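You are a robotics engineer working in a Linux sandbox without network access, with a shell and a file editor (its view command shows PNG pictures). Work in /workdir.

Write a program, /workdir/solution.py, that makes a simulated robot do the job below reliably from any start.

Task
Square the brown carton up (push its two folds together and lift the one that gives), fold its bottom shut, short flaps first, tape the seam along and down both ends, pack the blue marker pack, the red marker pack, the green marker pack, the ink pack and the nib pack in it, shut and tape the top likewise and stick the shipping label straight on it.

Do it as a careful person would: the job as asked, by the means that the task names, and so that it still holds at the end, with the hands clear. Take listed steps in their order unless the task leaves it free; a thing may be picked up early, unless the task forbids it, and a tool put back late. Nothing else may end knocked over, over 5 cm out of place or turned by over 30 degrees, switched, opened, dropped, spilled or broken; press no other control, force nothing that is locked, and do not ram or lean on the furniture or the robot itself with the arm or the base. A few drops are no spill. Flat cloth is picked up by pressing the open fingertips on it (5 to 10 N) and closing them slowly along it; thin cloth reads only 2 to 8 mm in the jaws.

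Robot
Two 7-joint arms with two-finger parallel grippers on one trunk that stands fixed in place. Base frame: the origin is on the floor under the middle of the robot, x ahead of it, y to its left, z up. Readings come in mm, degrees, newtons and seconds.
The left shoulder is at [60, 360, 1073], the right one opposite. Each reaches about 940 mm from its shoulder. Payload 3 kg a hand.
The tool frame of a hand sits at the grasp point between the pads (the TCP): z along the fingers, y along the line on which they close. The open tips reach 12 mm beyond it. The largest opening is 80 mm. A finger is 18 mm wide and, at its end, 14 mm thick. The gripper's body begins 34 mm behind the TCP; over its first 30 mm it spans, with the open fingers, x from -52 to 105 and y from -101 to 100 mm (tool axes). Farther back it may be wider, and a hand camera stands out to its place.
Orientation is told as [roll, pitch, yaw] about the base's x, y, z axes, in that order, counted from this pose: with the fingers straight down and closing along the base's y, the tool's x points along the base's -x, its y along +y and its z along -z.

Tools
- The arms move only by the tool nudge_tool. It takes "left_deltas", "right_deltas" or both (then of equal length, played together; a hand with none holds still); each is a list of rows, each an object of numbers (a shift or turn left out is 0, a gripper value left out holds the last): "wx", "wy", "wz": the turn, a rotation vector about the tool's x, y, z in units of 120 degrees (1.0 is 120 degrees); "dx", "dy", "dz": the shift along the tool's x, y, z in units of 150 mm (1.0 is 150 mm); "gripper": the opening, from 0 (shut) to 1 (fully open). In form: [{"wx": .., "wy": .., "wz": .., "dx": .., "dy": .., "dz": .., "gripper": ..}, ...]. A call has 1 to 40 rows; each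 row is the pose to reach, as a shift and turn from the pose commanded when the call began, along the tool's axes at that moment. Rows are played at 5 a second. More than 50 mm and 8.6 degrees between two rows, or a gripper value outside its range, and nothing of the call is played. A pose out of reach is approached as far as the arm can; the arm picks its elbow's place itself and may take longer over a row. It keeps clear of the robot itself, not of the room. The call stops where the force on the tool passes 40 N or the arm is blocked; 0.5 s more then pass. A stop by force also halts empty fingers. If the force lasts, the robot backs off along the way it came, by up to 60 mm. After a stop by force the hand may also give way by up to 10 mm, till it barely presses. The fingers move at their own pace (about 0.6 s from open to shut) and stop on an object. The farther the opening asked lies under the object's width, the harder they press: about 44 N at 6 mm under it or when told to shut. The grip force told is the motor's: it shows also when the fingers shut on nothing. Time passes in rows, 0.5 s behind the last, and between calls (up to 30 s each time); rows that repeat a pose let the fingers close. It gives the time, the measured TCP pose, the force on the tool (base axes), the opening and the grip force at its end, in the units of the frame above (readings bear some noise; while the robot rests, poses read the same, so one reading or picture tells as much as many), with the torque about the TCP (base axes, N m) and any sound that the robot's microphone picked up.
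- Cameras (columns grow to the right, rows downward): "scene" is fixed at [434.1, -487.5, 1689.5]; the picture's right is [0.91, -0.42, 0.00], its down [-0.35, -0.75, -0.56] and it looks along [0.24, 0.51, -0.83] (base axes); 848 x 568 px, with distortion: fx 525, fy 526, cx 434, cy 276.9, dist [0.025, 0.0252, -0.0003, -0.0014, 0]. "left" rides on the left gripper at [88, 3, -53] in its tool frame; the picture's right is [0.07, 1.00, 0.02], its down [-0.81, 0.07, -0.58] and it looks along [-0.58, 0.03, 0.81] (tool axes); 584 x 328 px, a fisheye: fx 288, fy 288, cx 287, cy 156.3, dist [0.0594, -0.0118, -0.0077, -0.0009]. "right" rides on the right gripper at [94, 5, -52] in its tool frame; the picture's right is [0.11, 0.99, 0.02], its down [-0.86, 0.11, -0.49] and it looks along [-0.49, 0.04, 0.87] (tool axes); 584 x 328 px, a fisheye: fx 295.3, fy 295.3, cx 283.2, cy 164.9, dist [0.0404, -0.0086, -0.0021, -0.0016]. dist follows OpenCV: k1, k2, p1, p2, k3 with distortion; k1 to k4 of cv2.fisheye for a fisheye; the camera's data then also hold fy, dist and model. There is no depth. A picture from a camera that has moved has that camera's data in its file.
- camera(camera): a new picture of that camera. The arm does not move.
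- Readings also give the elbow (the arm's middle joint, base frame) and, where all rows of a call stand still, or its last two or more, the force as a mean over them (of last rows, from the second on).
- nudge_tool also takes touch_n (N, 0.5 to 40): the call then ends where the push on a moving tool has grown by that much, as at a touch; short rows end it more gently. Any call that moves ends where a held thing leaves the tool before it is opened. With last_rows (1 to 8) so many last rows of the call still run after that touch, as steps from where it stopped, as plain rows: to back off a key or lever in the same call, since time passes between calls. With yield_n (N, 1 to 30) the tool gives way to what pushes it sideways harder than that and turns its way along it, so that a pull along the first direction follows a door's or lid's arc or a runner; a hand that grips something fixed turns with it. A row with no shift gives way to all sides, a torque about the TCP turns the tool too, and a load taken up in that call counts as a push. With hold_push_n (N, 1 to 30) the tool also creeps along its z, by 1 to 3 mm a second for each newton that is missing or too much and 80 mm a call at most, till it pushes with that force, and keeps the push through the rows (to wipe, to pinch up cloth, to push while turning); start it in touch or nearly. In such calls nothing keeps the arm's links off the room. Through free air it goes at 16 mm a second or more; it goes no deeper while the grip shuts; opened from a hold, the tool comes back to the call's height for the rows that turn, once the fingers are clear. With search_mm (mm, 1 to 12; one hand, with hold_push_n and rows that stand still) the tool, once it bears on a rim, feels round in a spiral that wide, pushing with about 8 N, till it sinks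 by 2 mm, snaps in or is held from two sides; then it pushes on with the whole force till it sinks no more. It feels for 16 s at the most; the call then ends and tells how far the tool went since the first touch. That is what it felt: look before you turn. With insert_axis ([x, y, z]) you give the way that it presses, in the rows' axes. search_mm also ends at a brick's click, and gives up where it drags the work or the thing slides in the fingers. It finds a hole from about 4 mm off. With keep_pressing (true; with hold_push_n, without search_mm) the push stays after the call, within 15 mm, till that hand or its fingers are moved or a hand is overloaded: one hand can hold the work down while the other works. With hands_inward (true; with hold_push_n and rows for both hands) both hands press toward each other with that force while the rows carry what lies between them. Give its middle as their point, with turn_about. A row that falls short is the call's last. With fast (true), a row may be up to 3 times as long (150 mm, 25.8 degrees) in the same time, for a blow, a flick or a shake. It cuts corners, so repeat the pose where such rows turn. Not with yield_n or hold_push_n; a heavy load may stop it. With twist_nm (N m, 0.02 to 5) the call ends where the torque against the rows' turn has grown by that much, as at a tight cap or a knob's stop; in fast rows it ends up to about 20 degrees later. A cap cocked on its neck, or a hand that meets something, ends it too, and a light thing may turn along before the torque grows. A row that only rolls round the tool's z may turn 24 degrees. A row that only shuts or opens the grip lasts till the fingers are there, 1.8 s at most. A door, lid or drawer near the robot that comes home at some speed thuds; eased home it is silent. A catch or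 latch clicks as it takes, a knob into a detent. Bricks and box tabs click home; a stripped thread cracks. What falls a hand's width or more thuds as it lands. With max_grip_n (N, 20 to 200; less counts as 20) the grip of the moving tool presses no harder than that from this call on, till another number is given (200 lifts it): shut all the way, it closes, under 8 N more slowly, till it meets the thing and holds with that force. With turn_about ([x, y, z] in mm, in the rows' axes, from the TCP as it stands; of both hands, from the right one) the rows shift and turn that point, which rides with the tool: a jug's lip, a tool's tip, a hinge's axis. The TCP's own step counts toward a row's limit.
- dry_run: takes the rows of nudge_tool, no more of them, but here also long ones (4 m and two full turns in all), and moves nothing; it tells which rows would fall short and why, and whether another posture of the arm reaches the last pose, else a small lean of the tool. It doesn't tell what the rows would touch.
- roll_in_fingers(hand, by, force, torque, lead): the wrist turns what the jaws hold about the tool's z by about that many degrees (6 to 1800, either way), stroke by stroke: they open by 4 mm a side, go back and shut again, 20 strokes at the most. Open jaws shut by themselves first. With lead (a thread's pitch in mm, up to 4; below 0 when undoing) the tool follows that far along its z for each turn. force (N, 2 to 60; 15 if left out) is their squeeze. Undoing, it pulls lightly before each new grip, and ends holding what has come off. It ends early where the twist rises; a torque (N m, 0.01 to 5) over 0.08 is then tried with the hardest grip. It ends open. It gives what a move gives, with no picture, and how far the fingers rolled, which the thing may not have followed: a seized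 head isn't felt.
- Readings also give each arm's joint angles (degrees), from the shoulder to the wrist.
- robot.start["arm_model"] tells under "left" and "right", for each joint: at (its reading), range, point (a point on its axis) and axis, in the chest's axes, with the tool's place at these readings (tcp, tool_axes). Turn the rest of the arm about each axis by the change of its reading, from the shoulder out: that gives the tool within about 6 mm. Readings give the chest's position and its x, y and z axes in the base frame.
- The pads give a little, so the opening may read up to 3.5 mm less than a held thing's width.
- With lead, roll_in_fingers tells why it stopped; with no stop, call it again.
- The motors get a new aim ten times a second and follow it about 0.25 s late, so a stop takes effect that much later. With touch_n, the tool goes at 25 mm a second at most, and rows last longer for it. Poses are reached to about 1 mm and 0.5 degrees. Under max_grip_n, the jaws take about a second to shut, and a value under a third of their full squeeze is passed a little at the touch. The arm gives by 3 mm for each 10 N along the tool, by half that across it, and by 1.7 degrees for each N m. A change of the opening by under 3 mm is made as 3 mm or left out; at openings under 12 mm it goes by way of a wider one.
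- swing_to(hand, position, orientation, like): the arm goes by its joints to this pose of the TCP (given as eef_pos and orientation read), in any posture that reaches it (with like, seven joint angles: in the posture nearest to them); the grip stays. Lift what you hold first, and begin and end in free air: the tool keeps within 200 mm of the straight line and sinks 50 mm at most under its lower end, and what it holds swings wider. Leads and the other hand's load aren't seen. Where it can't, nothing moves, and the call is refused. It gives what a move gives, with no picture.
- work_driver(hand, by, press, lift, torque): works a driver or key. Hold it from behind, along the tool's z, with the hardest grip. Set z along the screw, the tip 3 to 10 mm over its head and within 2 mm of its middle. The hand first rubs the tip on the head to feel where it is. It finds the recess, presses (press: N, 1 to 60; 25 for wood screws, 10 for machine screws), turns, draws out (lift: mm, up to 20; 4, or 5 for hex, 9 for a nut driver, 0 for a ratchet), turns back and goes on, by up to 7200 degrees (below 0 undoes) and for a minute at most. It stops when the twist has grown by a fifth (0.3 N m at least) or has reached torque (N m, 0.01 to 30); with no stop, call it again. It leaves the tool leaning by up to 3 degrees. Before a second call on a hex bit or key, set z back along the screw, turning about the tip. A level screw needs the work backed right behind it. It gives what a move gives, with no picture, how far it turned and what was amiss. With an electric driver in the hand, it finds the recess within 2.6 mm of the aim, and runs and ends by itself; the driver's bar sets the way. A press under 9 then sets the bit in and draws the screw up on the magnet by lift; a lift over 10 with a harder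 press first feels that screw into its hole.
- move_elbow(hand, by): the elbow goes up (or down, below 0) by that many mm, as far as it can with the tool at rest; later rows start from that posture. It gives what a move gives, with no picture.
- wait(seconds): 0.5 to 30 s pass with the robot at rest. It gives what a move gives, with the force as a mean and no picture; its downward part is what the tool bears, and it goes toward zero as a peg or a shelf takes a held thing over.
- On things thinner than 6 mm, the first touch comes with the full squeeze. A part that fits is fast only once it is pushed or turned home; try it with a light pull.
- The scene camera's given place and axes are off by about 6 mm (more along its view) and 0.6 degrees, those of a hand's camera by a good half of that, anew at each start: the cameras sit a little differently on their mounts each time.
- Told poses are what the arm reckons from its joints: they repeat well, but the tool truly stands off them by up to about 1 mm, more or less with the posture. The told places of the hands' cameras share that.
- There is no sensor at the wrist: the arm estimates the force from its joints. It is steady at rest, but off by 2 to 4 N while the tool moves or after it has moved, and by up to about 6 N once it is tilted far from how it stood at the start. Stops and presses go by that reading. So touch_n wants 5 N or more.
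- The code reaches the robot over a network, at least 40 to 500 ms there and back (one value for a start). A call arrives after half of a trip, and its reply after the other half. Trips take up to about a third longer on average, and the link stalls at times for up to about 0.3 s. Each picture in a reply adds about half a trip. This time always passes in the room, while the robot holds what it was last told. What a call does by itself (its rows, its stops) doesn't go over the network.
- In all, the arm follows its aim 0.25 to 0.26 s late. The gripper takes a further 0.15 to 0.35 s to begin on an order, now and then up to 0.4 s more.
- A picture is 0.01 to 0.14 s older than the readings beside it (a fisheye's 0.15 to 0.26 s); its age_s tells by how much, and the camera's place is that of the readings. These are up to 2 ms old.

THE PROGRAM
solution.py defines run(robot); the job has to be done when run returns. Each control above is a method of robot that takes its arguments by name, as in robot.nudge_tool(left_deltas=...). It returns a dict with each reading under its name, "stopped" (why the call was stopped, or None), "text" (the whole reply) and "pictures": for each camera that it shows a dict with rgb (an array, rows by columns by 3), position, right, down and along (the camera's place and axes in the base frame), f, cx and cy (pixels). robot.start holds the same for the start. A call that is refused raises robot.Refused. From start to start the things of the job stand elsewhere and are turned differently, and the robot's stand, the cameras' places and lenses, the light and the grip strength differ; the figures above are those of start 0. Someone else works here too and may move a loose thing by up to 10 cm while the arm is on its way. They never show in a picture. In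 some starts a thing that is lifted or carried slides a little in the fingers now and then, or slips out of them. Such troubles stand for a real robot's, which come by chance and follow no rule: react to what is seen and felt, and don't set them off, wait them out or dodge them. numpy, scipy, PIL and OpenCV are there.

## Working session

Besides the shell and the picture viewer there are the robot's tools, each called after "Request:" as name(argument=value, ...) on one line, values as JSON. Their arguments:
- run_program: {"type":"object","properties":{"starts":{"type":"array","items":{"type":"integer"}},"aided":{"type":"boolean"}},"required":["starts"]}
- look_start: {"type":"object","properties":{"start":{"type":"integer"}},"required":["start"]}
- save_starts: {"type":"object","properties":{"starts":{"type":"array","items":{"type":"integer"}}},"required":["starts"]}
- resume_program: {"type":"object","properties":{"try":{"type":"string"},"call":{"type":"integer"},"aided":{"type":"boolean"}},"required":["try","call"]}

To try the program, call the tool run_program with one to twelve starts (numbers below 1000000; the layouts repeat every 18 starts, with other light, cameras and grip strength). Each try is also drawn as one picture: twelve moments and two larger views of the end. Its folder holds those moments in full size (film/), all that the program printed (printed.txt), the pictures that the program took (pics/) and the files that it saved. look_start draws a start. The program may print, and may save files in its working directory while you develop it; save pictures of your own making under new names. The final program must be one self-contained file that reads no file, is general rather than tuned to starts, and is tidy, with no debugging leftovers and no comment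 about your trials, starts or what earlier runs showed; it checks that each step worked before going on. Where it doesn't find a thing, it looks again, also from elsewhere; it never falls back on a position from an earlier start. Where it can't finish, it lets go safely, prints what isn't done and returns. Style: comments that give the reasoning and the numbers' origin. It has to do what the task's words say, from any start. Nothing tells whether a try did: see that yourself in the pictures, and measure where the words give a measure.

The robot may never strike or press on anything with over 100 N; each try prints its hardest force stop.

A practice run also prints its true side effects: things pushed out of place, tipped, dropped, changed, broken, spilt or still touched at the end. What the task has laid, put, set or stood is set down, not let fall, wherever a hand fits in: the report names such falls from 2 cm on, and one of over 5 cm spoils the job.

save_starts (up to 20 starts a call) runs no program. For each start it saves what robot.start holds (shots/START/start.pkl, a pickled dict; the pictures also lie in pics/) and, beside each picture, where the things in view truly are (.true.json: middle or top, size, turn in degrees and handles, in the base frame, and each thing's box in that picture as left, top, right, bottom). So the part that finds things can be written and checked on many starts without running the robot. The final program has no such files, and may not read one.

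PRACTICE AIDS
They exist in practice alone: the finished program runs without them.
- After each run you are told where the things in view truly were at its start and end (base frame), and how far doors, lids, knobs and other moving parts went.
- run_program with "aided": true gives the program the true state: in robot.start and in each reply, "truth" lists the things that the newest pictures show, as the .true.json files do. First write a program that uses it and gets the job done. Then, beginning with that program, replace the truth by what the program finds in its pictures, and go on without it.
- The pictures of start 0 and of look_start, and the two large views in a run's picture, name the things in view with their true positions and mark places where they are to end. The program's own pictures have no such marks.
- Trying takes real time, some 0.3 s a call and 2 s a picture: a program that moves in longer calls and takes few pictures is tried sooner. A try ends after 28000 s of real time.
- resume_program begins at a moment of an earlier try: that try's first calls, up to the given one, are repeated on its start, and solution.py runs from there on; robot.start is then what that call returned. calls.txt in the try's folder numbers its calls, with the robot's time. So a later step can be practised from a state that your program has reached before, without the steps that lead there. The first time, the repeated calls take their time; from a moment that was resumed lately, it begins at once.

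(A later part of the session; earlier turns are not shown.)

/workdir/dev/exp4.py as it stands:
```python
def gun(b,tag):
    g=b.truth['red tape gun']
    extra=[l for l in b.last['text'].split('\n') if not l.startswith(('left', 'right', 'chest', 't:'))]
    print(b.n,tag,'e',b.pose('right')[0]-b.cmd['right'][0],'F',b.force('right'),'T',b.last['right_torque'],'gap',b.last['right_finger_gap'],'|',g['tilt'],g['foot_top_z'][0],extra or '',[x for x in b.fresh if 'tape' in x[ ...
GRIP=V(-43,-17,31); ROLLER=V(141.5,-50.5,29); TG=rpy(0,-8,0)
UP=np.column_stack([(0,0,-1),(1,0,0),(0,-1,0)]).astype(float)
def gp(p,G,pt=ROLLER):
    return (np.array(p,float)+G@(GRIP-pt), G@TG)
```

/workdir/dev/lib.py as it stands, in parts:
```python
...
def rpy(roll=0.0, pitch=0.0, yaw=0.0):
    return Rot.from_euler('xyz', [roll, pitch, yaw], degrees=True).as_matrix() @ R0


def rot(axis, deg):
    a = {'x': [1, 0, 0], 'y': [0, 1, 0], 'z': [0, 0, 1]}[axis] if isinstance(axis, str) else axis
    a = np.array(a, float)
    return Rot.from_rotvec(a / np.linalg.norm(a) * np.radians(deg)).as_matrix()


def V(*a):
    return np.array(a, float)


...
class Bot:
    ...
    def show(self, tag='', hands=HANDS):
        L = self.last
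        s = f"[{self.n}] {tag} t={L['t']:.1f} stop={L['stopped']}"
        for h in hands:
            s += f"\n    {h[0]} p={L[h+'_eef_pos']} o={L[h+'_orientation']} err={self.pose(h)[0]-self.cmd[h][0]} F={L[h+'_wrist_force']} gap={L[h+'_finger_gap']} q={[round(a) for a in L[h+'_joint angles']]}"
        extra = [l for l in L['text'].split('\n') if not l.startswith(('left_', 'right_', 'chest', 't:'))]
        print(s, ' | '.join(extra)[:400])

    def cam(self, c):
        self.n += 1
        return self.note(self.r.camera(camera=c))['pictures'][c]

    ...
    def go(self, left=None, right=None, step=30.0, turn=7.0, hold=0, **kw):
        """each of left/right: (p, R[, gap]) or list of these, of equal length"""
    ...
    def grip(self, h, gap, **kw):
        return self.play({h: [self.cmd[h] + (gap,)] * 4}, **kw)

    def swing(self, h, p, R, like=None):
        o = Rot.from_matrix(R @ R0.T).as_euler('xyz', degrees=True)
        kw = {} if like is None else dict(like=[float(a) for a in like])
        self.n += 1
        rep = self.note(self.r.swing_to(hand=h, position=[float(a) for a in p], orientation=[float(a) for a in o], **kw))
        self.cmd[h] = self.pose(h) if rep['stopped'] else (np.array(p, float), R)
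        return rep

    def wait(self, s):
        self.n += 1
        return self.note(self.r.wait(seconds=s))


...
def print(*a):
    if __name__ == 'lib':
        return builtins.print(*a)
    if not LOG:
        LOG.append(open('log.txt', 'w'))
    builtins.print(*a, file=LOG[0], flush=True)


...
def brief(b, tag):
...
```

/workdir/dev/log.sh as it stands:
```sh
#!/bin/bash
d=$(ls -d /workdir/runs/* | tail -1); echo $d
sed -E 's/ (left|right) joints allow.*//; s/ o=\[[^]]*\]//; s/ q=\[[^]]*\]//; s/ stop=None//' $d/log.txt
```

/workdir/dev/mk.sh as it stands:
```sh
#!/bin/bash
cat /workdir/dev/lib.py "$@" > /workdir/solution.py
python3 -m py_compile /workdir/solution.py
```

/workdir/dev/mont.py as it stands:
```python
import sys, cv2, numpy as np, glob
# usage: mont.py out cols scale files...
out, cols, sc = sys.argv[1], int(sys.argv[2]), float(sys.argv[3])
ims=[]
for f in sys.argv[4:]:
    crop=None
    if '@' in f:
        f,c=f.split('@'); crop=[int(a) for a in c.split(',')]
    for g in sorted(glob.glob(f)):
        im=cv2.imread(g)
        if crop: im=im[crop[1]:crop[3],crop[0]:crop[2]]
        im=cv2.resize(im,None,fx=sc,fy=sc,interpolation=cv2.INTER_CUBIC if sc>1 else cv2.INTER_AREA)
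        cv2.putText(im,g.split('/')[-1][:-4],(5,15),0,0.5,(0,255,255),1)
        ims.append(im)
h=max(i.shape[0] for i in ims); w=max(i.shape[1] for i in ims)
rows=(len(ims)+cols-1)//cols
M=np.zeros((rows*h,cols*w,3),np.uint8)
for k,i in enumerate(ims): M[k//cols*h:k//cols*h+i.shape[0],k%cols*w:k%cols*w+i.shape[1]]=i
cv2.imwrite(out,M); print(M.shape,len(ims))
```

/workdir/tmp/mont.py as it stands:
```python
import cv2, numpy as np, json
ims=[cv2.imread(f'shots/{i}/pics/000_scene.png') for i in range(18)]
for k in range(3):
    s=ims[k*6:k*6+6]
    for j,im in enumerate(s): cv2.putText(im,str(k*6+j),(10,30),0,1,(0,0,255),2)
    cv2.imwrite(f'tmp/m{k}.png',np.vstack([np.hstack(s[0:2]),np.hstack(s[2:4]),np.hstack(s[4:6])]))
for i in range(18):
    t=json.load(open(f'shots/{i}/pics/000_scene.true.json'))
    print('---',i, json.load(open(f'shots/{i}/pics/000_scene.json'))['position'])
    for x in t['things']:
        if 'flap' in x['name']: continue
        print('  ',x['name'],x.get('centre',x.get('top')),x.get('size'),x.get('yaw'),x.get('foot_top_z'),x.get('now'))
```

View /workdir/tmp/m.png

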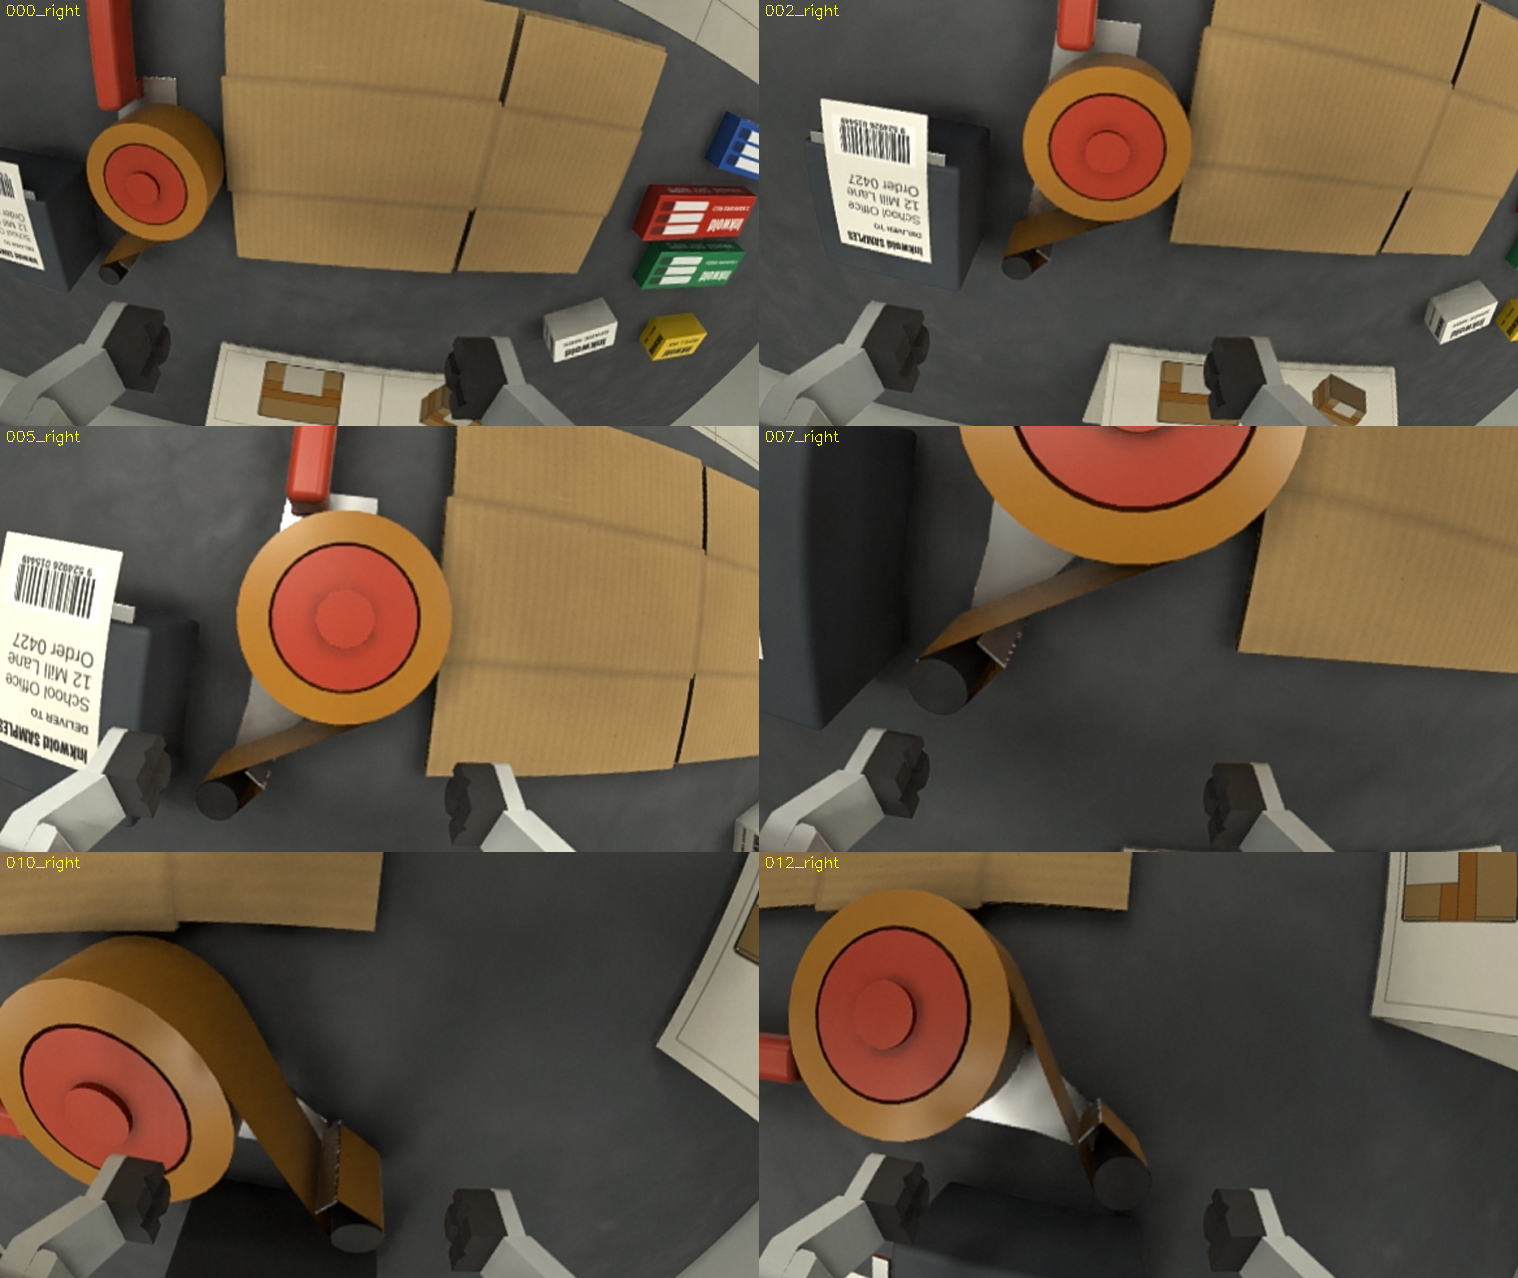

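```bash
cd /workdir && cat > dev/exp3.py <<'EOF'
def run(robot):
    b = Bot(robot)
    b.cam('left')
    b.go(left=(V(697,130,850),None))
    b.go(left=(V(760,0,830),rpy(0,0,-90)@rot('y',-15)))
    b.cam('left'); gun(b,'x')
    print(b.last['text'])
EOF
dev/mk.sh dev/exp4.py dev/exp3.py
```

```text
(no output)
```

Request:
resume_program(try="015_start4", call=15, aided=true)

```text
start 4: the program ran to its end; ended at 38 s after 4 calls; force stops 0; side effects: order gun is still touched; picture: runs/016_start4/film.png
truly, at the start (base frame, mm): brown carton middle [697.0, 52.0, 742.0], turned -89.0 degrees; marker pack middle [607.0, 320.0, 751.0], turned -87.0 degrees; brown carton inside top [652.0, 51.0, 818.0], turned -89.0 degrees; marker pack middle [704.0, 295.0, 751.0], turned -83.0 degrees; marker pack middle [810.0, 298.0, 751.0], turned -82.0 degrees; ink pack middle [891.0, 334.0, 760.0], turned -71.0 degrees; nib pack middle [883.0, 190.0, 760.0], turned -96.0 degrees; shipping label middle [764.0, -461.0, 815.0], turned -95.0 degrees; red tape gun middle [710.0, -317.0, 769.0], turned 1.0 degrees; brown carton back bottom flap middle [611.0, -100.0, 751.0], turned to 0.0 degrees (shut 90.0, open 0.0); brown carton back wall middle [700.0, -98.0, 751.0], turned to 178.0 degrees (shut 90.0, open 0.0); brown carton back top flap middle [789.0, -96.0, 751.0], turned to 0.0 degrees (shut 90.0, open 0.0); brown carton left bottom flap middle [611.0, 85.0, 748.0], turned to 0.0 degrees (shut 90.0, open 0.0); brown carton front bottom flap middle [608.0, 50.0, 742.0], turned to 0.0 degrees (shut 90.0, open 0.0); brown carton left wall middle [696.0, 87.0, 748.0], turned to 2.0 degrees (shut 90.0, open 0.0); label feeder middle [789.0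, -463.0, 777.0], turned -95.0 degrees
truly, at the end (base frame, mm): brown carton middle [697.0, 52.0, 746.0], turned -89.0 degrees; marker pack middle [607.0, 320.0, 751.0], turned -87.0 degrees; brown carton inside top [653.0, 48.0, 822.0], turned -89.0 degrees; marker pack middle [704.0, 295.0, 751.0], turned -83.0 degrees; marker pack middle [810.0, 298.0, 751.0], turned -82.0 degrees; ink pack middle [891.0, 334.0, 760.0], turned -71.0 degrees; nib pack middle [883.0, 190.0, 760.0], turned -96.0 degrees; shipping label middle [764.0, -461.0, 815.0], turned -95.0 degrees; red tape gun middle [691.0, -119.0, 904.0], turned -99.0 degrees; brown carton front top flap middle [786.0, 54.0, 746.0], turned to 0.0 degrees (shut 90.0, open 0.0); brown carton left top flap middle [781.0, 88.0, 753.0], turned to 0.0 degrees (shut 90.0, open 0.0); brown carton back top flap middle [789.0, -96.0, 749.0], turned to 0.4 degrees (shut 90.0, open 0.0); brown carton left wall middle [696.0, 86.0, 753.0], turned to 2.0 degrees (shut 90.0, open 0.0); brown carton back wall middle [700.0, -98.0, 749.0], turned to 178.0 degrees (shut 90.0, open 0.0); brown carton front bottom flap middle [608.0, 50.0, 746.0], turned to 0.0 degrees (shut 90.0, open 0.0); brown carton left bottom flap middle [611.0, 85.0, 753.0], turned to 0.0 degrees (shut 90.0, open 0.0)
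truly, parts that move: brown carton back bottom flap turns from 90 (shut) to 0 (open) degrees: 0 at the start, 0 to 0.5 on the way, 0.4 at the end; brown carton back wall turns from 90 (shut) to 0 (open) degrees: 178 at the start, 178 to 178 on the way, 178 at the end; brown carton back top flap turns from 90 (shut) to 0 (open) degrees: 0 at the start, 0 to 0.5 on the way, 0.4 at the end; brown carton left bottom flap turns from 90 (shut) to 0 (open) degrees: 0 at the start, 0 to 0 on the way, 0 at the end; brown carton front bottom flap turns from 90 (shut) to 0 (open) degrees: 0 at the start, 0 to 0 on the way, 0 at the end; brown carton left wall turns from 90 (shut) to 0 (open) degrees: 2 at the start, 2 to 2 on the way, 2 at the end; brown carton left top flap turns from 90 (shut) to 0 (open) degrees: 0 at the start, 0 to 0 on the way, 0 at the end; brown carton front top flap turns from 90 (shut) to 0 (open) degrees: 0 at the start, 0 to 0 on the way, 0 at the end
```

```bash
cd /workdir && dev/log.sh; python3 dev/mont.py tmp/m.png 2 1.2 'runs/016_start4/pics/*.png'
```

```text
/workdir/runs/016_start4
4 x e [-0.5  0.  -1.8] F [-1.1  0.9  0.2] T [0.68, 0.24, -0.15] gap 22.1 | 89 751.0  
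t: 38.0
left_eef_pos: [759.9, 1.2, 824.7]
left_orientation: [-0.3, -14.9, -89.5]
left_wrist_force: [-0.9, 2.0, 0.7]
left_torque: [-0.05, -0.04, -0.12]
left_finger_gap: 80.1
left_grip_force: 0.1
left_joint angles: [11.9, 60.9, 20.3, 65.4, -4.8, 50.1, -65.4]
left_elbow: [361.2, 266.9, 1158.8]
right_eef_pos: [673.6, -121.3, 947.7]
right_orientation: [-0.3, 82.1, -90.3]
right_wrist_force: [-1.1, 0.9, 0.2]
right_torque: [0.68, 0.24, -0.15]
right_finger_gap: 22.1
right_grip_force: 33.9
right_joint angles: [-5.3, 35.6, 11.4, 105.2, 83.8, 76.3, 40.6]
right_elbow: [309.9, -366.9, 1283.0]
left joints allow a turn about the tool's z of: [160.0, -200.0]
chest position: [-0.1, 0.2, 1073.0]
chest axes: [[1.0, -0.0001, 0.0001], [0.0001, 1.0, -0.0002], [-0.0001, 0.0002, 1.0]]
(394, 1402, 3) 2
```

View /workdir/tmp/m.png

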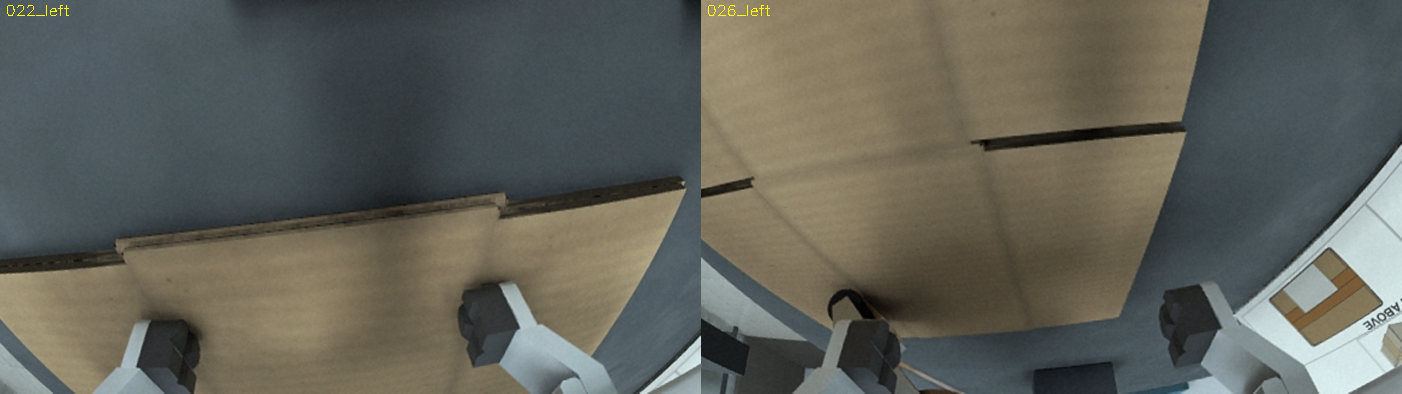

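```bash
cd /workdir && cat > dev/exp3.py <<'EOF'
def run(robot):
    b = Bot(robot)
    b.go(left=(V(697,130,850),None),right=gp(V(780,-120,800),UP))
    b.go(left=(V(700,230,850),rpy(0,0,-90)@rot('y',-10)))
    for a in (0,30):
        G=rot('y',a)@UP
        b.go(right=gp(V(720,87,780),G),hold=3); gun(b,'near')
        for z in (764,760,756):
            b.go(right=gp(V(720,87,z),G),hold=3,step=2); gun(b,f'z{z}')
        b.wait(1)
        for x in (710,690,660):
            b.go(right=gp(V(x,87,756),G),hold=3,step=4); gun(b,f'x{x}')
        b.cam('left'); brief(b,'')
        b.go(right=gp(V(660,87,780),G),hold=3,step=4); gun(b,'off')
        b.cam('left')
EOF
dev/mk.sh dev/exp4.py dev/exp3.py
```

```text
(no output)
```

Request:
resume_program(try="015_start4", call=7, aided=true)

```text
start 4: the program crashed; ended at 45 s after 14 calls; force stops 0; side effects: order gun is still touched; picture: runs/017_start4/film.png
truly, at the start (base frame, mm): brown carton middle [697.0, 52.0, 742.0], turned -89.0 degrees; marker pack middle [607.0, 320.0, 751.0], turned -87.0 degrees; brown carton inside top [652.0, 51.0, 818.0], turned -89.0 degrees; marker pack middle [704.0, 295.0, 751.0], turned -83.0 degrees; marker pack middle [810.0, 298.0, 751.0], turned -82.0 degrees; ink pack middle [891.0, 334.0, 760.0], turned -71.0 degrees; nib pack middle [883.0, 190.0, 760.0], turned -96.0 degrees; shipping label middle [764.0, -461.0, 815.0], turned -95.0 degrees; red tape gun middle [710.0, -317.0, 769.0], turned 1.0 degrees; brown carton back bottom flap middle [611.0, -100.0, 751.0], turned to 0.0 degrees (shut 90.0, open 0.0); brown carton back wall middle [700.0, -98.0, 751.0], turned to 178.0 degrees (shut 90.0, open 0.0); brown carton back top flap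 middle [789.0, -96.0, 751.0], turned to 0.0 degrees (shut 90.0, open 0.0); brown carton left bottom flap middle [611.0, 85.0, 748.0], turned to 0.0 degrees (shut 90.0, open 0.0); brown carton front bottom flap middle [608.0, 50.0, 742.0], turned to 0.0 degrees (shut 90.0, open 0.0); brown carton left wall middle [696.0, 87.0, 748.0], turned to 2.0 degrees (shut 90.0, open 0.0); label feeder middle [789.0, -463.0, 777.0], turned -95.0 degrees
truly, at the end (base frame, mm): brown carton middle [698.0, 51.0, 742.0], turned -89.0 degrees; marker pack middle [607.0, 320.0, 751.0], turned -87.0 degrees; brown carton inside top [653.0, 51.0, 818.0], turned -89.0 degrees; marker pack middle [704.0, 295.0, 751.0], turned -83.0 degrees; marker pack middle [810.0, 298.0, 751.0], turned -82.0 degrees; ink pack middle [891.0, 334.0, 760.0], turned -71.0 degrees; nib pack middle [883.0, 190.0, 760.0], turned -96.0 degrees; shipping label middle [764.0, -461.0, 815.0], turned -95.0 degrees; red tape gun middle [804.0, 88.0, 886.0], turned -178.0 degrees; brown carton left wall middle [697.0, 86.0, 748.0], turned to 2.0 degrees (shut 90.0, open 0.0); brown carton left top flap middle [782.0, 88.0, 748.0], turned to 0.0 degrees (shut 90.0, open 0.0); brown carton left bottom flap middle [612.0, 85.0, 748.0], turned to 0.0 degrees (shut 90.0, open 0.0); brown carton front top flap middle [787.0, 53.0, 742.0], turned to 0.0 degrees (shut 90.0, open 0.0); brown carton front bottom flap middle [609.0, 50.0, 742.0], turned to 0.0 degrees (shut 90.0, open 0.0); brown carton back top flap middle [789.0, -97.0, 751.0], turned to 0.0 degrees (shut 90.0, open 0.0); brown carton back wall middle [700.0, -98.0, 751.0], turned to 178.0 degrees (shut 90.0, open 0.0)
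truly, parts that move: brown carton back bottom flap turns from 90 (shut) to 0 (open) degrees: 0 at the start, 0 to 0 on the way, 0 at the end; brown carton back wall turns from 90 (shut) to 0 (open) degrees: 178 at the start, 178 to 178 on the way, 178 at the end; brown carton back top flap turns from 90 (shut) to 0 (open) degrees: 0 at the start, 0 to 0 on the way, 0 at the end; brown carton left bottom flap turns from 90 (shut) to 0 (open) degrees: 0 at the start, 0 to 0 on the way, 0 at the end; brown carton front bottom flap turns from 90 (shut) to 0 (open) degrees: 0 at the start, 0 to 0 on the way, 0 at the end; brown carton left wall turns from 90 (shut) to 0 (open) degrees: 2 at the start, 2 to 2 on the way, 2 at the end; brown carton left top flap turns from 90 (shut) to 0 (open) degrees: 0 at the start, 0 to 0 on the way, 0 at the end; brown carton front top flap turns from 90 (shut) to 0 (open) degrees: 0 at the start, 0 to 0 on the way, 0 at the end
Traceback (most recent call last):
  File "solution.py", line 217, in run
    b.go(right=gp(V(720,87,780),G),hold=3); gun(b,'near')
    ~~~~^^^^^^^^^^^^^^^^^^^^^^^^^^^^^^^^^^
  File "solution.py", line 125, in go
    return self.play(rows, **kw)
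           ~~~~~~~~~^^^^^^^^^^^^
  File "solution.py", line 99, in play
    raise RuntimeError('out of reach')
RuntimeError: out of reach
```

```bash
cd /workdir && dev/log.sh; python3 dev/mont.py tmp/m.png 2 1.2 'runs/017_start4/pics/*.png'
```

```text
/workdir/runs/017_start4
3 near e [0.2 0.4 0.7] F [-0.7  1.6 -7.1] T [0.43, 0.07, -0.02] gap 22.1 | 89 768.0  
4 z764 e [0.5 0.6 0.6] F [-1.1  1.  -5.7] T [0.31, 0.01, 0.05] gap 22.1 | 89 752.0  
5 z760 e [0.9 0.7 2.3] F [0.  0.9 1.3] T [0.17, 0.07, 0.11] gap 22.1 | 89 750.0  
6 z756 e [0.8 0.5 6.2] F [1.1 1.9 8. ] T [0.02, 0.36, 0.19] gap 22.1 | 89 749.0  
8 x710 e [0.9 1.1 6.5] F [0.7 2.6 5.9] T [0.49, 0.31, -0.07] gap 22.1 | 89 750.0  
9 x690 e [0.7 1.3 6.4] F [1.2 0.9 6.2] T [0.37, 0.08, 0.09] gap 22.1 | 89 749.0  
10 x660 e [1.1 1.  6.4] F [1.6 1.1 5.7] T [0.42, 0.16, 0.03] gap 22.1 | 89 750.0  
11  t=40 lF=[0,0,1] e=5.1 g=80.1 rF=[2,1,6] e=6.6 g=22.1 c=[698,51,742] yaw=-89 tilt=0 lw=2
12 off e [0.4 0.  0.1] F [ -2.3   1.3 -10.6] T [0.68, -0.04, -0.27] gap 22.1 | 89 767.0  
[14] REACH t=44.5
    l p=[699.0, 228.6, 845.0] err=[-1.  -1.4 -5. ] F=[-1.2, 0.3, 0.5] gap=80.1
    r p=[805.3, 86.2, 933.1] err=[111.8   1.2 -31.4] F=[-1.3, 1.0, -7.3] gap=22.1 right hand out of reach, approached as far as the arm can: row 5 (row 5: the arm is stretched; short by 11.0 mm and 2.0 degrees) |
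(394, 1402, 3) 2
```

View /workdir/tmp/m.png

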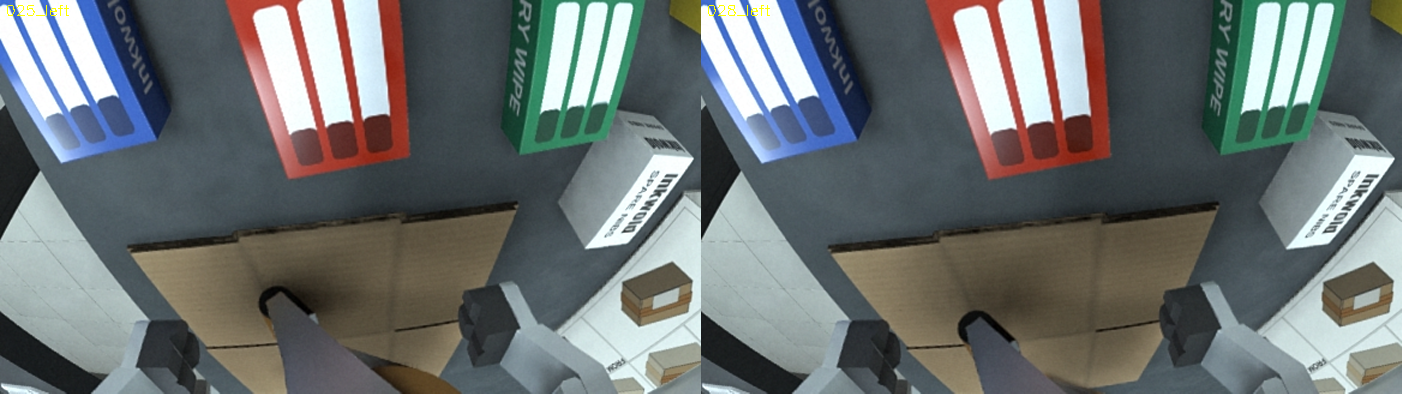

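```bash
cd /workdir && cat > dev/exp3.py <<'EOF'
def run(robot):
    b = Bot(robot)
    b.go(left=(V(697,130,850),None),right=gp(V(780,-120,800),UP))
    b.go(left=(V(660,150,870),rpy(0,0,-90)@rot('y',-10)))
    for a,x0,x1,y in ((-30,720,660,87),(-60,720,660,87),(-30,660,720,87),(33,670,610,-20),(33,610,670,-20)):
        G=rot('y',a)@UP
        b.go(right=gp(V(x0,y,780),G),hold=3); gun(b,'near')
        b.go(right=gp(V(x0,y,756),G),hold=8,step=3); gun(b,f'z')
        b.go(right=gp(V(x1,y,756),G),hold=3,step=4); gun(b,f'x')
        b.cam('left'); brief(b,'')
        b.go(right=gp(V(x1,y,780),G),hold=3,step=4); gun(b,'off')
EOF
dev/mk.sh dev/exp4.py dev/exp3.py
```

```text
(no output)
```

Request:
resume_program(try="015_start4", call=7, aided=true)

```text
start 4: the program ran to its end; ended at 85 s after 27 calls; force stops 2, the hardest at 41 N; side effects: order gun is still touched; picture: runs/018_start4/film.png
truly, at the start (base frame, mm): brown carton middle [697.0, 52.0, 742.0], turned -89.0 degrees; marker pack middle [607.0, 320.0, 751.0], turned -87.0 degrees; brown carton inside top [652.0, 51.0, 818.0], turned -89.0 degrees; marker pack middle [704.0, 295.0, 751.0], turned -83.0 degrees; marker pack middle [810.0, 298.0, 751.0], turned -82.0 degrees; ink pack middle [891.0, 334.0, 760.0], turned -71.0 degrees; nib pack middle [883.0, 190.0, 760.0], turned -96.0 degrees; shipping label middle [764.0, -461.0, 815.0], turned -95.0 degrees; red tape gun middle [710.0, -317.0, 769.0], turned 1.0 degrees; brown carton back bottom flap middle [611.0, -100.0, 751.0], turned to 0.0 degrees (shut 90.0, open 0.0); brown carton back wall middle [700.0, -98.0, 751.0], turned to 178.0 degrees (shut 90.0, open 0.0); brown carton back top flap middle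 [789.0, -96.0, 751.0], turned to 0.0 degrees (shut 90.0, open 0.0); brown carton left bottom flap middle [611.0, 85.0, 748.0], turned to 0.0 degrees (shut 90.0, open 0.0); brown carton front bottom flap middle [608.0, 50.0, 742.0], turned to 0.0 degrees (shut 90.0, open 0.0); brown carton left wall middle [696.0, 87.0, 748.0], turned to 2.0 degrees (shut 90.0, open 0.0); label feeder middle [789.0, -463.0, 777.0], turned -95.0 degrees
truly, at the end (base frame, mm): brown carton middle [698.0, 51.0, 742.0], turned -89.0 degrees; marker pack middle [607.0, 320.0, 751.0], turned -87.0 degrees; brown carton inside top [653.0, 51.0, 818.0], turned -89.0 degrees; marker pack middle [704.0, 295.0, 751.0], turned -83.0 degrees; marker pack middle [810.0, 298.0, 751.0], turned -82.0 degrees; ink pack middle [891.0, 334.0, 760.0], turned -71.0 degrees; nib pack middle [883.0, 190.0, 760.0], turned -96.0 degrees; shipping label middle [764.0, -461.0, 815.0], turned -95.0 degrees; red tape gun middle [791.0, -13.0, 871.0], turned 160.0 degrees; brown carton left wall middle [697.0, 87.0, 748.0], turned to 2.0 degrees (shut 90.0, open 0.0); brown carton left bottom flap middle [612.0, 85.0, 748.0], turned to 0.0 degrees (shut 90.0, open 0.0); brown carton left top flap middle [782.0, 88.0, 748.0], turned to 0.0 degrees (shut 90.0, open 0.0); brown carton back top flap middle [789.0, -97.0, 751.0], turned to 0.0 degrees (shut 90.0, open 0.0); brown carton front bottom flap middle [609.0, 50.0, 742.0], turned to 0.0 degrees (shut 90.0, open 0.0); brown carton front top flap middle [787.0, 53.0, 742.0], turned to 0.0 degrees (shut 90.0, open 0.0); brown carton back wall middle [700.0, -98.0, 751.0], turned to 178.0 degrees (shut 90.0, open 0.0)
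truly, parts that move: brown carton back bottom flap turns from 90 (shut) to 0 (open) degrees: 0 at the start, 0 to 0 on the way, 0 at the end; brown carton back wall turns from 90 (shut) to 0 (open) degrees: 178 at the start, 178 to 178 on the way, 178 at the end; brown carton back top flap turns from 90 (shut) to 0 (open) degrees: 0 at the start, 0 to 0 on the way, 0 at the end; brown carton left bottom flap turns from 90 (shut) to 0 (open) degrees: 0 at the start, 0 to 0 on the way, 0 at the end; brown carton front bottom flap turns from 90 (shut) to 0 (open) degrees: 0 at the start, 0 to 0 on the way, 0 at the end; brown carton left wall turns from 90 (shut) to 0 (open) degrees: 2 at the start, 2 to 2 on the way, 2 at the end; brown carton left top flap turns from 90 (shut) to 0 (open) degrees: 0 at the start, 0 to 0 on the way, 0 at the end; brown carton front top flap turns from 90 (shut) to 0 (open) degrees: 0 at the start, 0 to 0 on the way, 0 at the end
```

```bash
cd /workdir && dev/log.sh; python3 dev/mont.py tmp/m.png 3 0.9 'runs/018_start4/pics/*.png'
```

```text
/workdir/runs/018_start4
3 near e [ 2.5 -3.8  1.1] F [ 3.5 -5.5 -5.7] T [0.23, 0.05, -0.03] gap 22.1 | 87 764.0  
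4 z e [ 1.7 -3.   5.8] F [-2.5 -7.3  4.1] T [0.29, -0.13, -0.06] gap 22.1 | 88 745.0  
5 x e [ 3.7 -4.2  4.3] F [ 4.7 -7.6  1.8] T [0.51, -0.52, -0.21] gap 21.8 | 88 745.0 ['the left forearm leant on something, up to 5 N'] 
6  t=32 lF=[-3,5,0] e=6.3 g=80.1 rF=[5,-8,2] e=7.1 g=21.8 c=[698,51,742] yaw=-89 tilt=0 lw=2
7 off e [ 1.8 -6.1 -6. ] F [  2.1  -8.3 -22.5] T [0.92, 0.03, -0.23] gap 22.1 | 90 755.0 ['the left forearm leant on something, up to 19 N'] 
8 near e [0.  0.2 0.9] F [-1.  -4.1 -4. ] T [0.34, 0.04, -0.16] gap 22.1 | 89 762.0 ['the left forearm leant on something, up to 11 N'] 
9 z e [0.4 0.5 3.7] F [-2.2 -0.1  2.5] T [0.3, -0.84, -0.09] gap 22.1 | 89 746.0  
10 x e [0.2 0.6 2.7] F [ 0.7 -0.6 -0.6] T [0.49, -0.89, 0.13] gap 22.1 | 89 745.0  
11  t=45 lF=[-1,1,0] e=5.4 g=80.1 rF=[1,-1,-1] e=2.8 g=22.1 c=[698,51,742] yaw=-89 tilt=0 lw=2
12 off e [0.1 0.6 0.8] F [-0.8  2.2 -6.6] T [0.46, 0.37, -0.12] gap 22.1 | 89 762.0  
13 near e [-6.9 -0.3 -5.3] F [-19.6  -4.3 -20.3] T [0.51, 0.01, 0.56] gap 22.1 | 88 754.0 ['the left forearm leant on something, up to 13 N'] 
14 z e [-5.6  2.   7.8] F [-21.4  -4.6  10.5] T [0.07, -0.27, 0.08] gap 21.8 | 88 744.0 ['the left forearm leant on something, up to 9 N'] 
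15 x e [0. 0. 0.] F [-1.8  1.2 -8.4] T [0.58, 0.29, -0.03] gap 22.1 | 88 745.0 ['stops so far: 1, the hardest at 41 N', 'stopped in row 5 (right hand): the force on the tool passed its limit at 41 N (the readings are from after the stop); the commanded pose is now the measured one'] 
16  t=56 STOP stopped in row 5 (right hand): the force on the tool passed its limit at 41 N (the readings are from after the stop); the commanded pose is now the measured one lF=[1,-2,0] e=11.8 g=80.1 rF=[-2,1,-8] e=0.0 g=22.1 c=[698,51,742] yaw=-89 tilt=0 lw=2
17 off e [0. 0. 0.] F [-8.9  0.8 -6.6] T [0.28, 0.3, -0.06] gap 22.1 | 89 749.0 ['stops so far: 2, the hardest at 41 N', 'stopped in row 12 (right hand): the force on the tool passed its limit at 40 N (the readings are from after the stop); the commanded pose is now the measured one'] 
18 near e [ 1.9 -1.1 -0.1] F [-2.6  1.4 -8.6] T [0.48, -0.12, -0.11] gap 22.1 | 99 706.0 ['stops so far: 2, the hardest at 41 N'] 
19 z e [ 2.  -1.2  3.9] F [-0.5  1.4  1.2] T [0.43, 0.78, 0.09] gap 21.8 | 99 688.0 ['stops so far: 2, the hardest at 41 N'] 
20 x e [ 2.2 -0.4  2.3] F [-0.6  1.8  1. ] T [0.64, 0.81, -0.07] gap 22.1 | 100 687.0 ['stops so far: 2, the hardest at 41 N'] 
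21  t=70 lF=[-1,0,0] e=25.0 g=80.1 rF=[-1,2,1] e=3.2 g=22.1 c=[698,51,742] yaw=-89 tilt=0 lw=2
22 off e [ 1.9 -1.2  0.2] F [-0.8  1.8 -7.8] T [0.4, -0.04, -0.07] gap 22.1 | 99 707.0 ['stops so far: 2, the hardest at 41 N'] 
23 near e [ 1.9 -1.2  0.2] F [-0.9  1.7 -7.9] T [0.42, -0.05, -0.08] gap 22.1 | 99 707.0 ['stops so far: 2, the hardest at 41 N'] 
24 z e [ 1.9 -1.5  3. ] F [-1.5  1.2  1.6] T [0.49, 0.81, -0.08] gap 21.8 | 100 687.0 ['stops so far: 2, the hardest at 41 N'] 
25 x e [ 1.6 -1.5  1.9] F [-2.8  0.  -0.9] T [0.53, 0.81, -0.19] gap 22.1 | 99 687.0 ['stops so far: 2, the hardest at 41 N'] 
26  t=82 lF=[-1,0,0] e=25.0 g=80.1 rF=[-3,0,-1] e=2.9 g=22.1 c=[698,51,742] yaw=-89 tilt=0 lw=2
27 off e [ 1.7 -1.6  0. ] F [-1.9  1.  -9.3] T [0.56, -0.16, -0.26] gap 22.1 | 99 707.0 ['stops so far: 2, the hardest at 41 N'] 
(590, 1578, 3) 5
```

View /workdir/tmp/m.png

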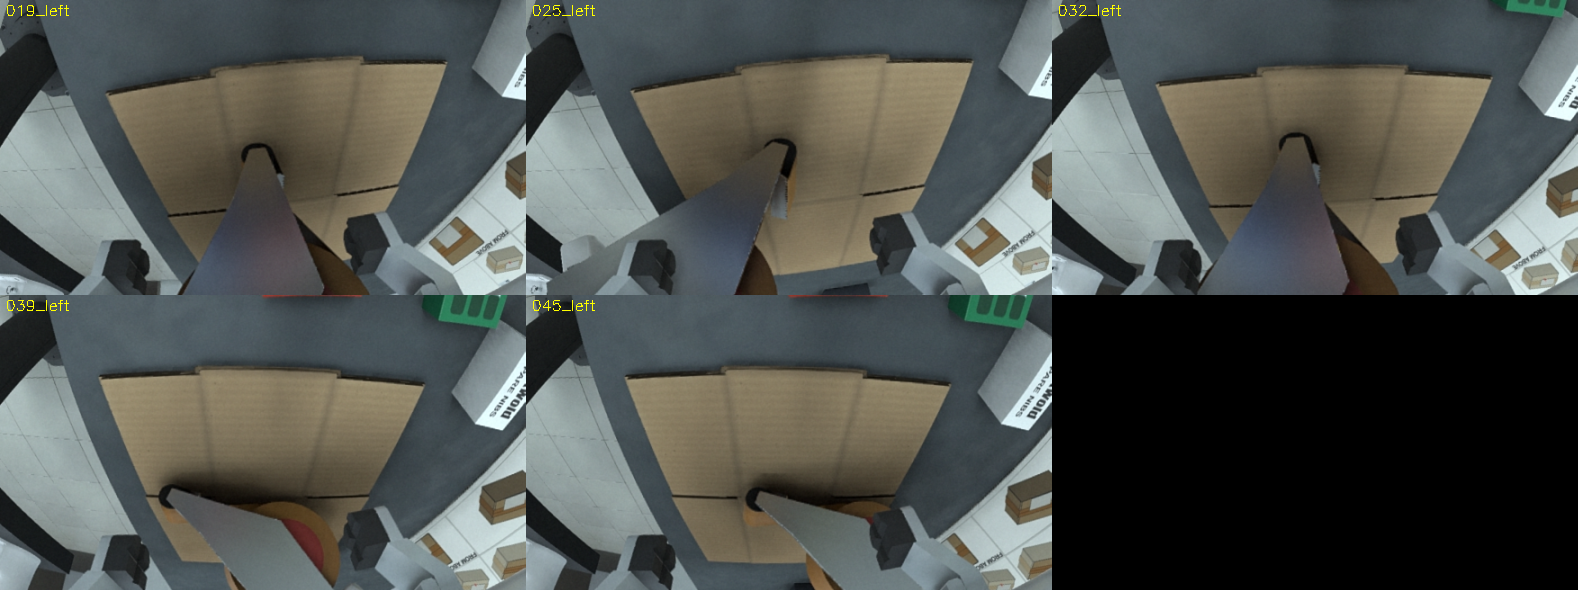

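```bash
cd /workdir
cat > dev/exp3.py <<'EOF'
def run(robot):
    b = Bot(robot); b.show()
    f=b.truth['brown carton back bottom flap']; print(f)
    c=V(*f['centre'])
    R=rot('y',-90)@rpy(0,0,90)
    b.go(left=(V(500,350,1050),None))
    b.swing('right',c+V(-90,0,30),R); b.show('',['right'])
    b.go(right=(c+V(-70,0,0),R,50))
    b.go(right=(c+V(-12,0,0),R,50),step=10); b.grip('right',0); brief(b,'grip')
    p=c+V(-12,0,0)
    b.go(right=(p+V(0,0,100),rot('y',30)@R),hold=5,step=15); brief(b,'30')
    b.go(right=(p+V(0,0,180),rot('y',60)@R),hold=5,step=15); brief(b,'60')
    b.go(right=(p+V(0,0,180),rot('y',90)@R),hold=10); brief(b,'90'); b.show('',['right'])
    b.cam('scene')
    b.go(right=(p+V(0,0,180),rot('y',70)@R),hold=10); brief(b,'70');b.show('',['right'])
    b.cam('scene')
EOF
dev/mk.sh dev/exp4.py dev/exp3.py
```

```text
(no output)
```

Request:
resume_program(try="012_start4", call=27, aided=true)

```text
start 4: the program ran to its end; ended at 108 s after 11 calls; force stops 0; side effects: none; picture: runs/019_start4/film.png
truly, at the start (base frame, mm): brown carton middle [697.0, 52.0, 742.0], turned -89.0 degrees; marker pack middle [607.0, 320.0, 751.0], turned -87.0 degrees; brown carton inside top [652.0, 51.0, 818.0], turned -89.0 degrees; marker pack middle [704.0, 295.0, 751.0], turned -83.0 degrees; marker pack middle [810.0, 298.0, 751.0], turned -82.0 degrees; ink pack middle [891.0, 334.0, 760.0], turned -71.0 degrees; nib pack middle [883.0, 190.0, 760.0], turned -96.0 degrees; shipping label middle [764.0, -461.0, 815.0], turned -95.0 degrees; red tape gun middle [710.0, -317.0, 769.0], turned 1.0 degrees; brown carton back bottom flap middle [611.0, -100.0, 751.0], turned to 0.0 degrees (shut 90.0, open 0.0); brown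 carton back wall middle [700.0, -98.0, 751.0], turned to 178.0 degrees (shut 90.0, open 0.0); brown carton back top flap middle [789.0, -96.0, 751.0], turned to 0.0 degrees (shut 90.0, open 0.0); brown carton left bottom flap middle [611.0, 85.0, 748.0], turned to 0.0 degrees (shut 90.0, open 0.0); brown carton front bottom flap middle [608.0, 50.0, 742.0], turned to 0.0 degrees (shut 90.0, open 0.0); brown carton left wall middle [696.0, 87.0, 748.0], turned to 2.0 degrees (shut 90.0, open 0.0); label feeder middle [789.0, -463.0, 777.0], turned -95.0 degrees
truly, at the end (base frame, mm): brown carton middle [739.0, 27.0, 742.0], turned -92.0 degrees; marker pack middle [607.0, 320.0, 751.0], turned -87.0 degrees; brown carton inside top [694.0, 28.0, 818.0], turned -92.0 degrees; marker pack middle [704.0, 298.0, 751.0], turned -84.0 degrees; marker pack middle [810.0, 298.0, 751.0], turned -82.0 degrees; ink pack middle [891.0, 334.0, 760.0], turned -71.0 degrees; nib pack middle [883.0, 190.0, 760.0], turned -96.0 degrees; shipping label middle [764.0, -461.0, 815.0], turned -95.0 degrees; brown carton back bottom flap middle [647.0, -62.0, 863.0], turned to 1.6 degrees (shut 90.0, open 0.0); brown carton back wall middle [736.0, -65.0, 864.0], turned to 127.9 degrees (shut 90.0, open 0.0); brown carton right bottom flap middle [649.0, -128.0, 802.0], turned to -0.2 degrees (shut 90.0, open 0.0); brown carton left bottom flap middle [656.0, 95.0, 804.0], turned to 0.0 degrees (shut 90.0, open 0.0); brown carton back top flap middle [825.0, -68.0, 864.0], turned to 0.0 degrees (shut 90.0, open 0.0); brown carton right wall middle [733.0, -131.0, 802.0], turned to 52.2 degrees (shut 90.0, open 0.0); brown carton left wall middle [741.0, 92.0, 804.0], turned to 52.2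 degrees (shut 90.0, open 0.0); brown carton front bottom flap middle [650.0, 30.0, 742.0], turned to 1.1 degrees (shut 90.0, open 0.0)
truly, parts that move: brown carton back bottom flap turns from 90 (shut) to 0 (open) degrees: 0 at the start, 0 to 1.6 on the way, 1.6 at the end; brown carton back wall turns from 90 (shut) to 0 (open) degrees: 178 at the start, 102.9 to 178 on the way, 127.9 at the end; brown carton back top flap turns from 90 (shut) to 0 (open) degrees: 0 at the start, 0 to 0 on the way, 0 at the end; brown carton left bottom flap turns from 90 (shut) to 0 (open) degrees: 0 at the start, 0 to 0 on the way, 0 at the end; brown carton front bottom flap turns from 90 (shut) to 0 (open) degrees: 0 at the start, 0 to 1.2 on the way, 1.1 at the end; brown carton left wall turns from 90 (shut) to 0 (open) degrees: 2 at the start, 2 to 77.1 on the way, 52.2 at the end; brown carton right wall turns from 90 (shut) to 0 (open) degrees: 77.1 at the start, 48.1 to 77.1 on the way, 52.2 at the end; brown carton right bottom flap turns from 90 (shut) to 0 (open) degrees: -0 at the start, -0.2 to -0 on the way, -0.2 at the end
```

```bash
cd /workdir && dev/log.sh; python3 dev/mont.py tmp/m.png 2 0.8 'runs/019_start4/pics/*.png'
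```

```text
/workdir/runs/019_start4
[0]  t=83.5
    l p=[691.6, 340.1, 945.8] err=[0. 0. 0.] F=[-2.3, -0.2, 1.9] gap=0.0
    r p=[696.7, -118.6, 1020.5] err=[0. 0. 0.] F=[-0.5, -0.5, 0.2] gap=79.6 
{'name': 'brown carton back bottom flap', 'centre': [609.0, -40.0, 892.0], 'handles': [[580.0, -76.0, 892.0]], 'moves': 'turns', 'axis': [0.02, -1.0, 0.0], 'pivot': [647.0, -39.0, 892.0], 'now': 0.0, 'shut_open': [90.0, 0.0]}
[2]  t=89.5
    r p=[519.2, -39.7, 922.0] err=[0.2 0.3 0. ] F=[-1.4, 1.4, 1.1] gap=79.6 
5 grip t=95 lF=[-2,0,2] e=1.2 g=0.0 rF=[-2,3,1] e=0.5 g=0.0 c=[739,27,742] yaw=-92 tilt=0 bb=2 lw=52 rw=52
6 30 t=98 lF=[-2,1,2] e=1.1 g=0.0 rF=[-2,2,0] e=0.5 g=0.0 c=[739,27,742] yaw=-92 tilt=0 bb=2 lw=52 rw=52
7 60 t=101 lF=[-2,1,1] e=0.9 g=0.0 rF=[0,0,0] e=0.4 g=0.0 c=[739,27,742] yaw=-92 tilt=0 bb=2 lw=52 rw=52
8 90 t=105 lF=[-2,2,2] e=0.9 g=0.0 rF=[0,0,2] e=0.4 g=0.0 c=[739,27,742] yaw=-92 tilt=0 bb=2 lw=52 rw=52
[8]  t=104.6
    r p=[596.7, -40.0, 1071.7] err=[-0.3  0.  -0.3] F=[-0.5, 0.5, 2.0] gap=0.0
10 70 t=108 lF=[-1,2,2] e=1.0 g=0.0 rF=[-1,0,1] e=0.2 g=0.0 c=[739,27,742] yaw=-92 tilt=0 bb=2 lw=52 rw=52
[10]  t=108.1
    r p=[596.9, -39.8, 1071.9] err=[-0.1  0.2 -0.1] F=[-0.8, -0.5, 0.9] gap=0.0
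(454, 1356, 3) 2
```

View /workdir/tmp/m.png

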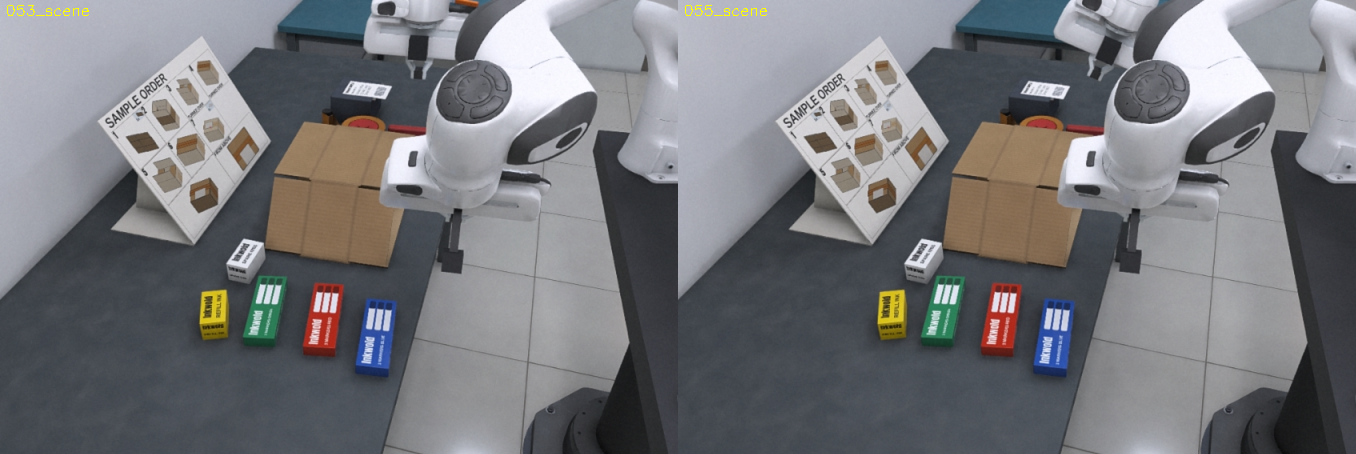

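```bash
cd /workdir && cat > dev/exp3.py <<'EOF'
def run(robot):
    b = Bot(robot)
    f=b.truth['brown carton back bottom flap']
    c=V(*f['centre'])
    R=rot('y',-90)@rpy(0,0,90)
    b.go(left=(V(450,400,1050),None),right=(V(520,-40,1080),rpy(0,0,90)))
    b.go(right=(V(520,-40,1080),R)); b.show('',['right'])
    b.go(right=(c+V(-80,0,0),R,50)); brief(b,'pre')
    b.go(right=(c+V(-12,0,0),R,50),step=10); b.grip('right',0); brief(b,'grip')
    p=c+V(-12,0,0)
    b.go(right=(p+V(0,0,100),rot('y',30)@R),hold=5,step=15); brief(b,'30')
    b.go(right=(p+V(0,0,180),rot('y',60)@R),hold=5,step=15); brief(b,'60')
    b.go(right=(p+V(0,0,180),rot('y',90)@R),hold=10); brief(b,'90'); b.show('',['right'])
    b.cam('scene')
    b.go(right=(p+V(0,0,180),rot('y',70)@R),hold=10); brief(b,'70');b.show('',['right'])
    b.cam('scene')
EOF
dev/mk.sh dev/exp4.py dev/exp3.py
```

```text
(no output)
```

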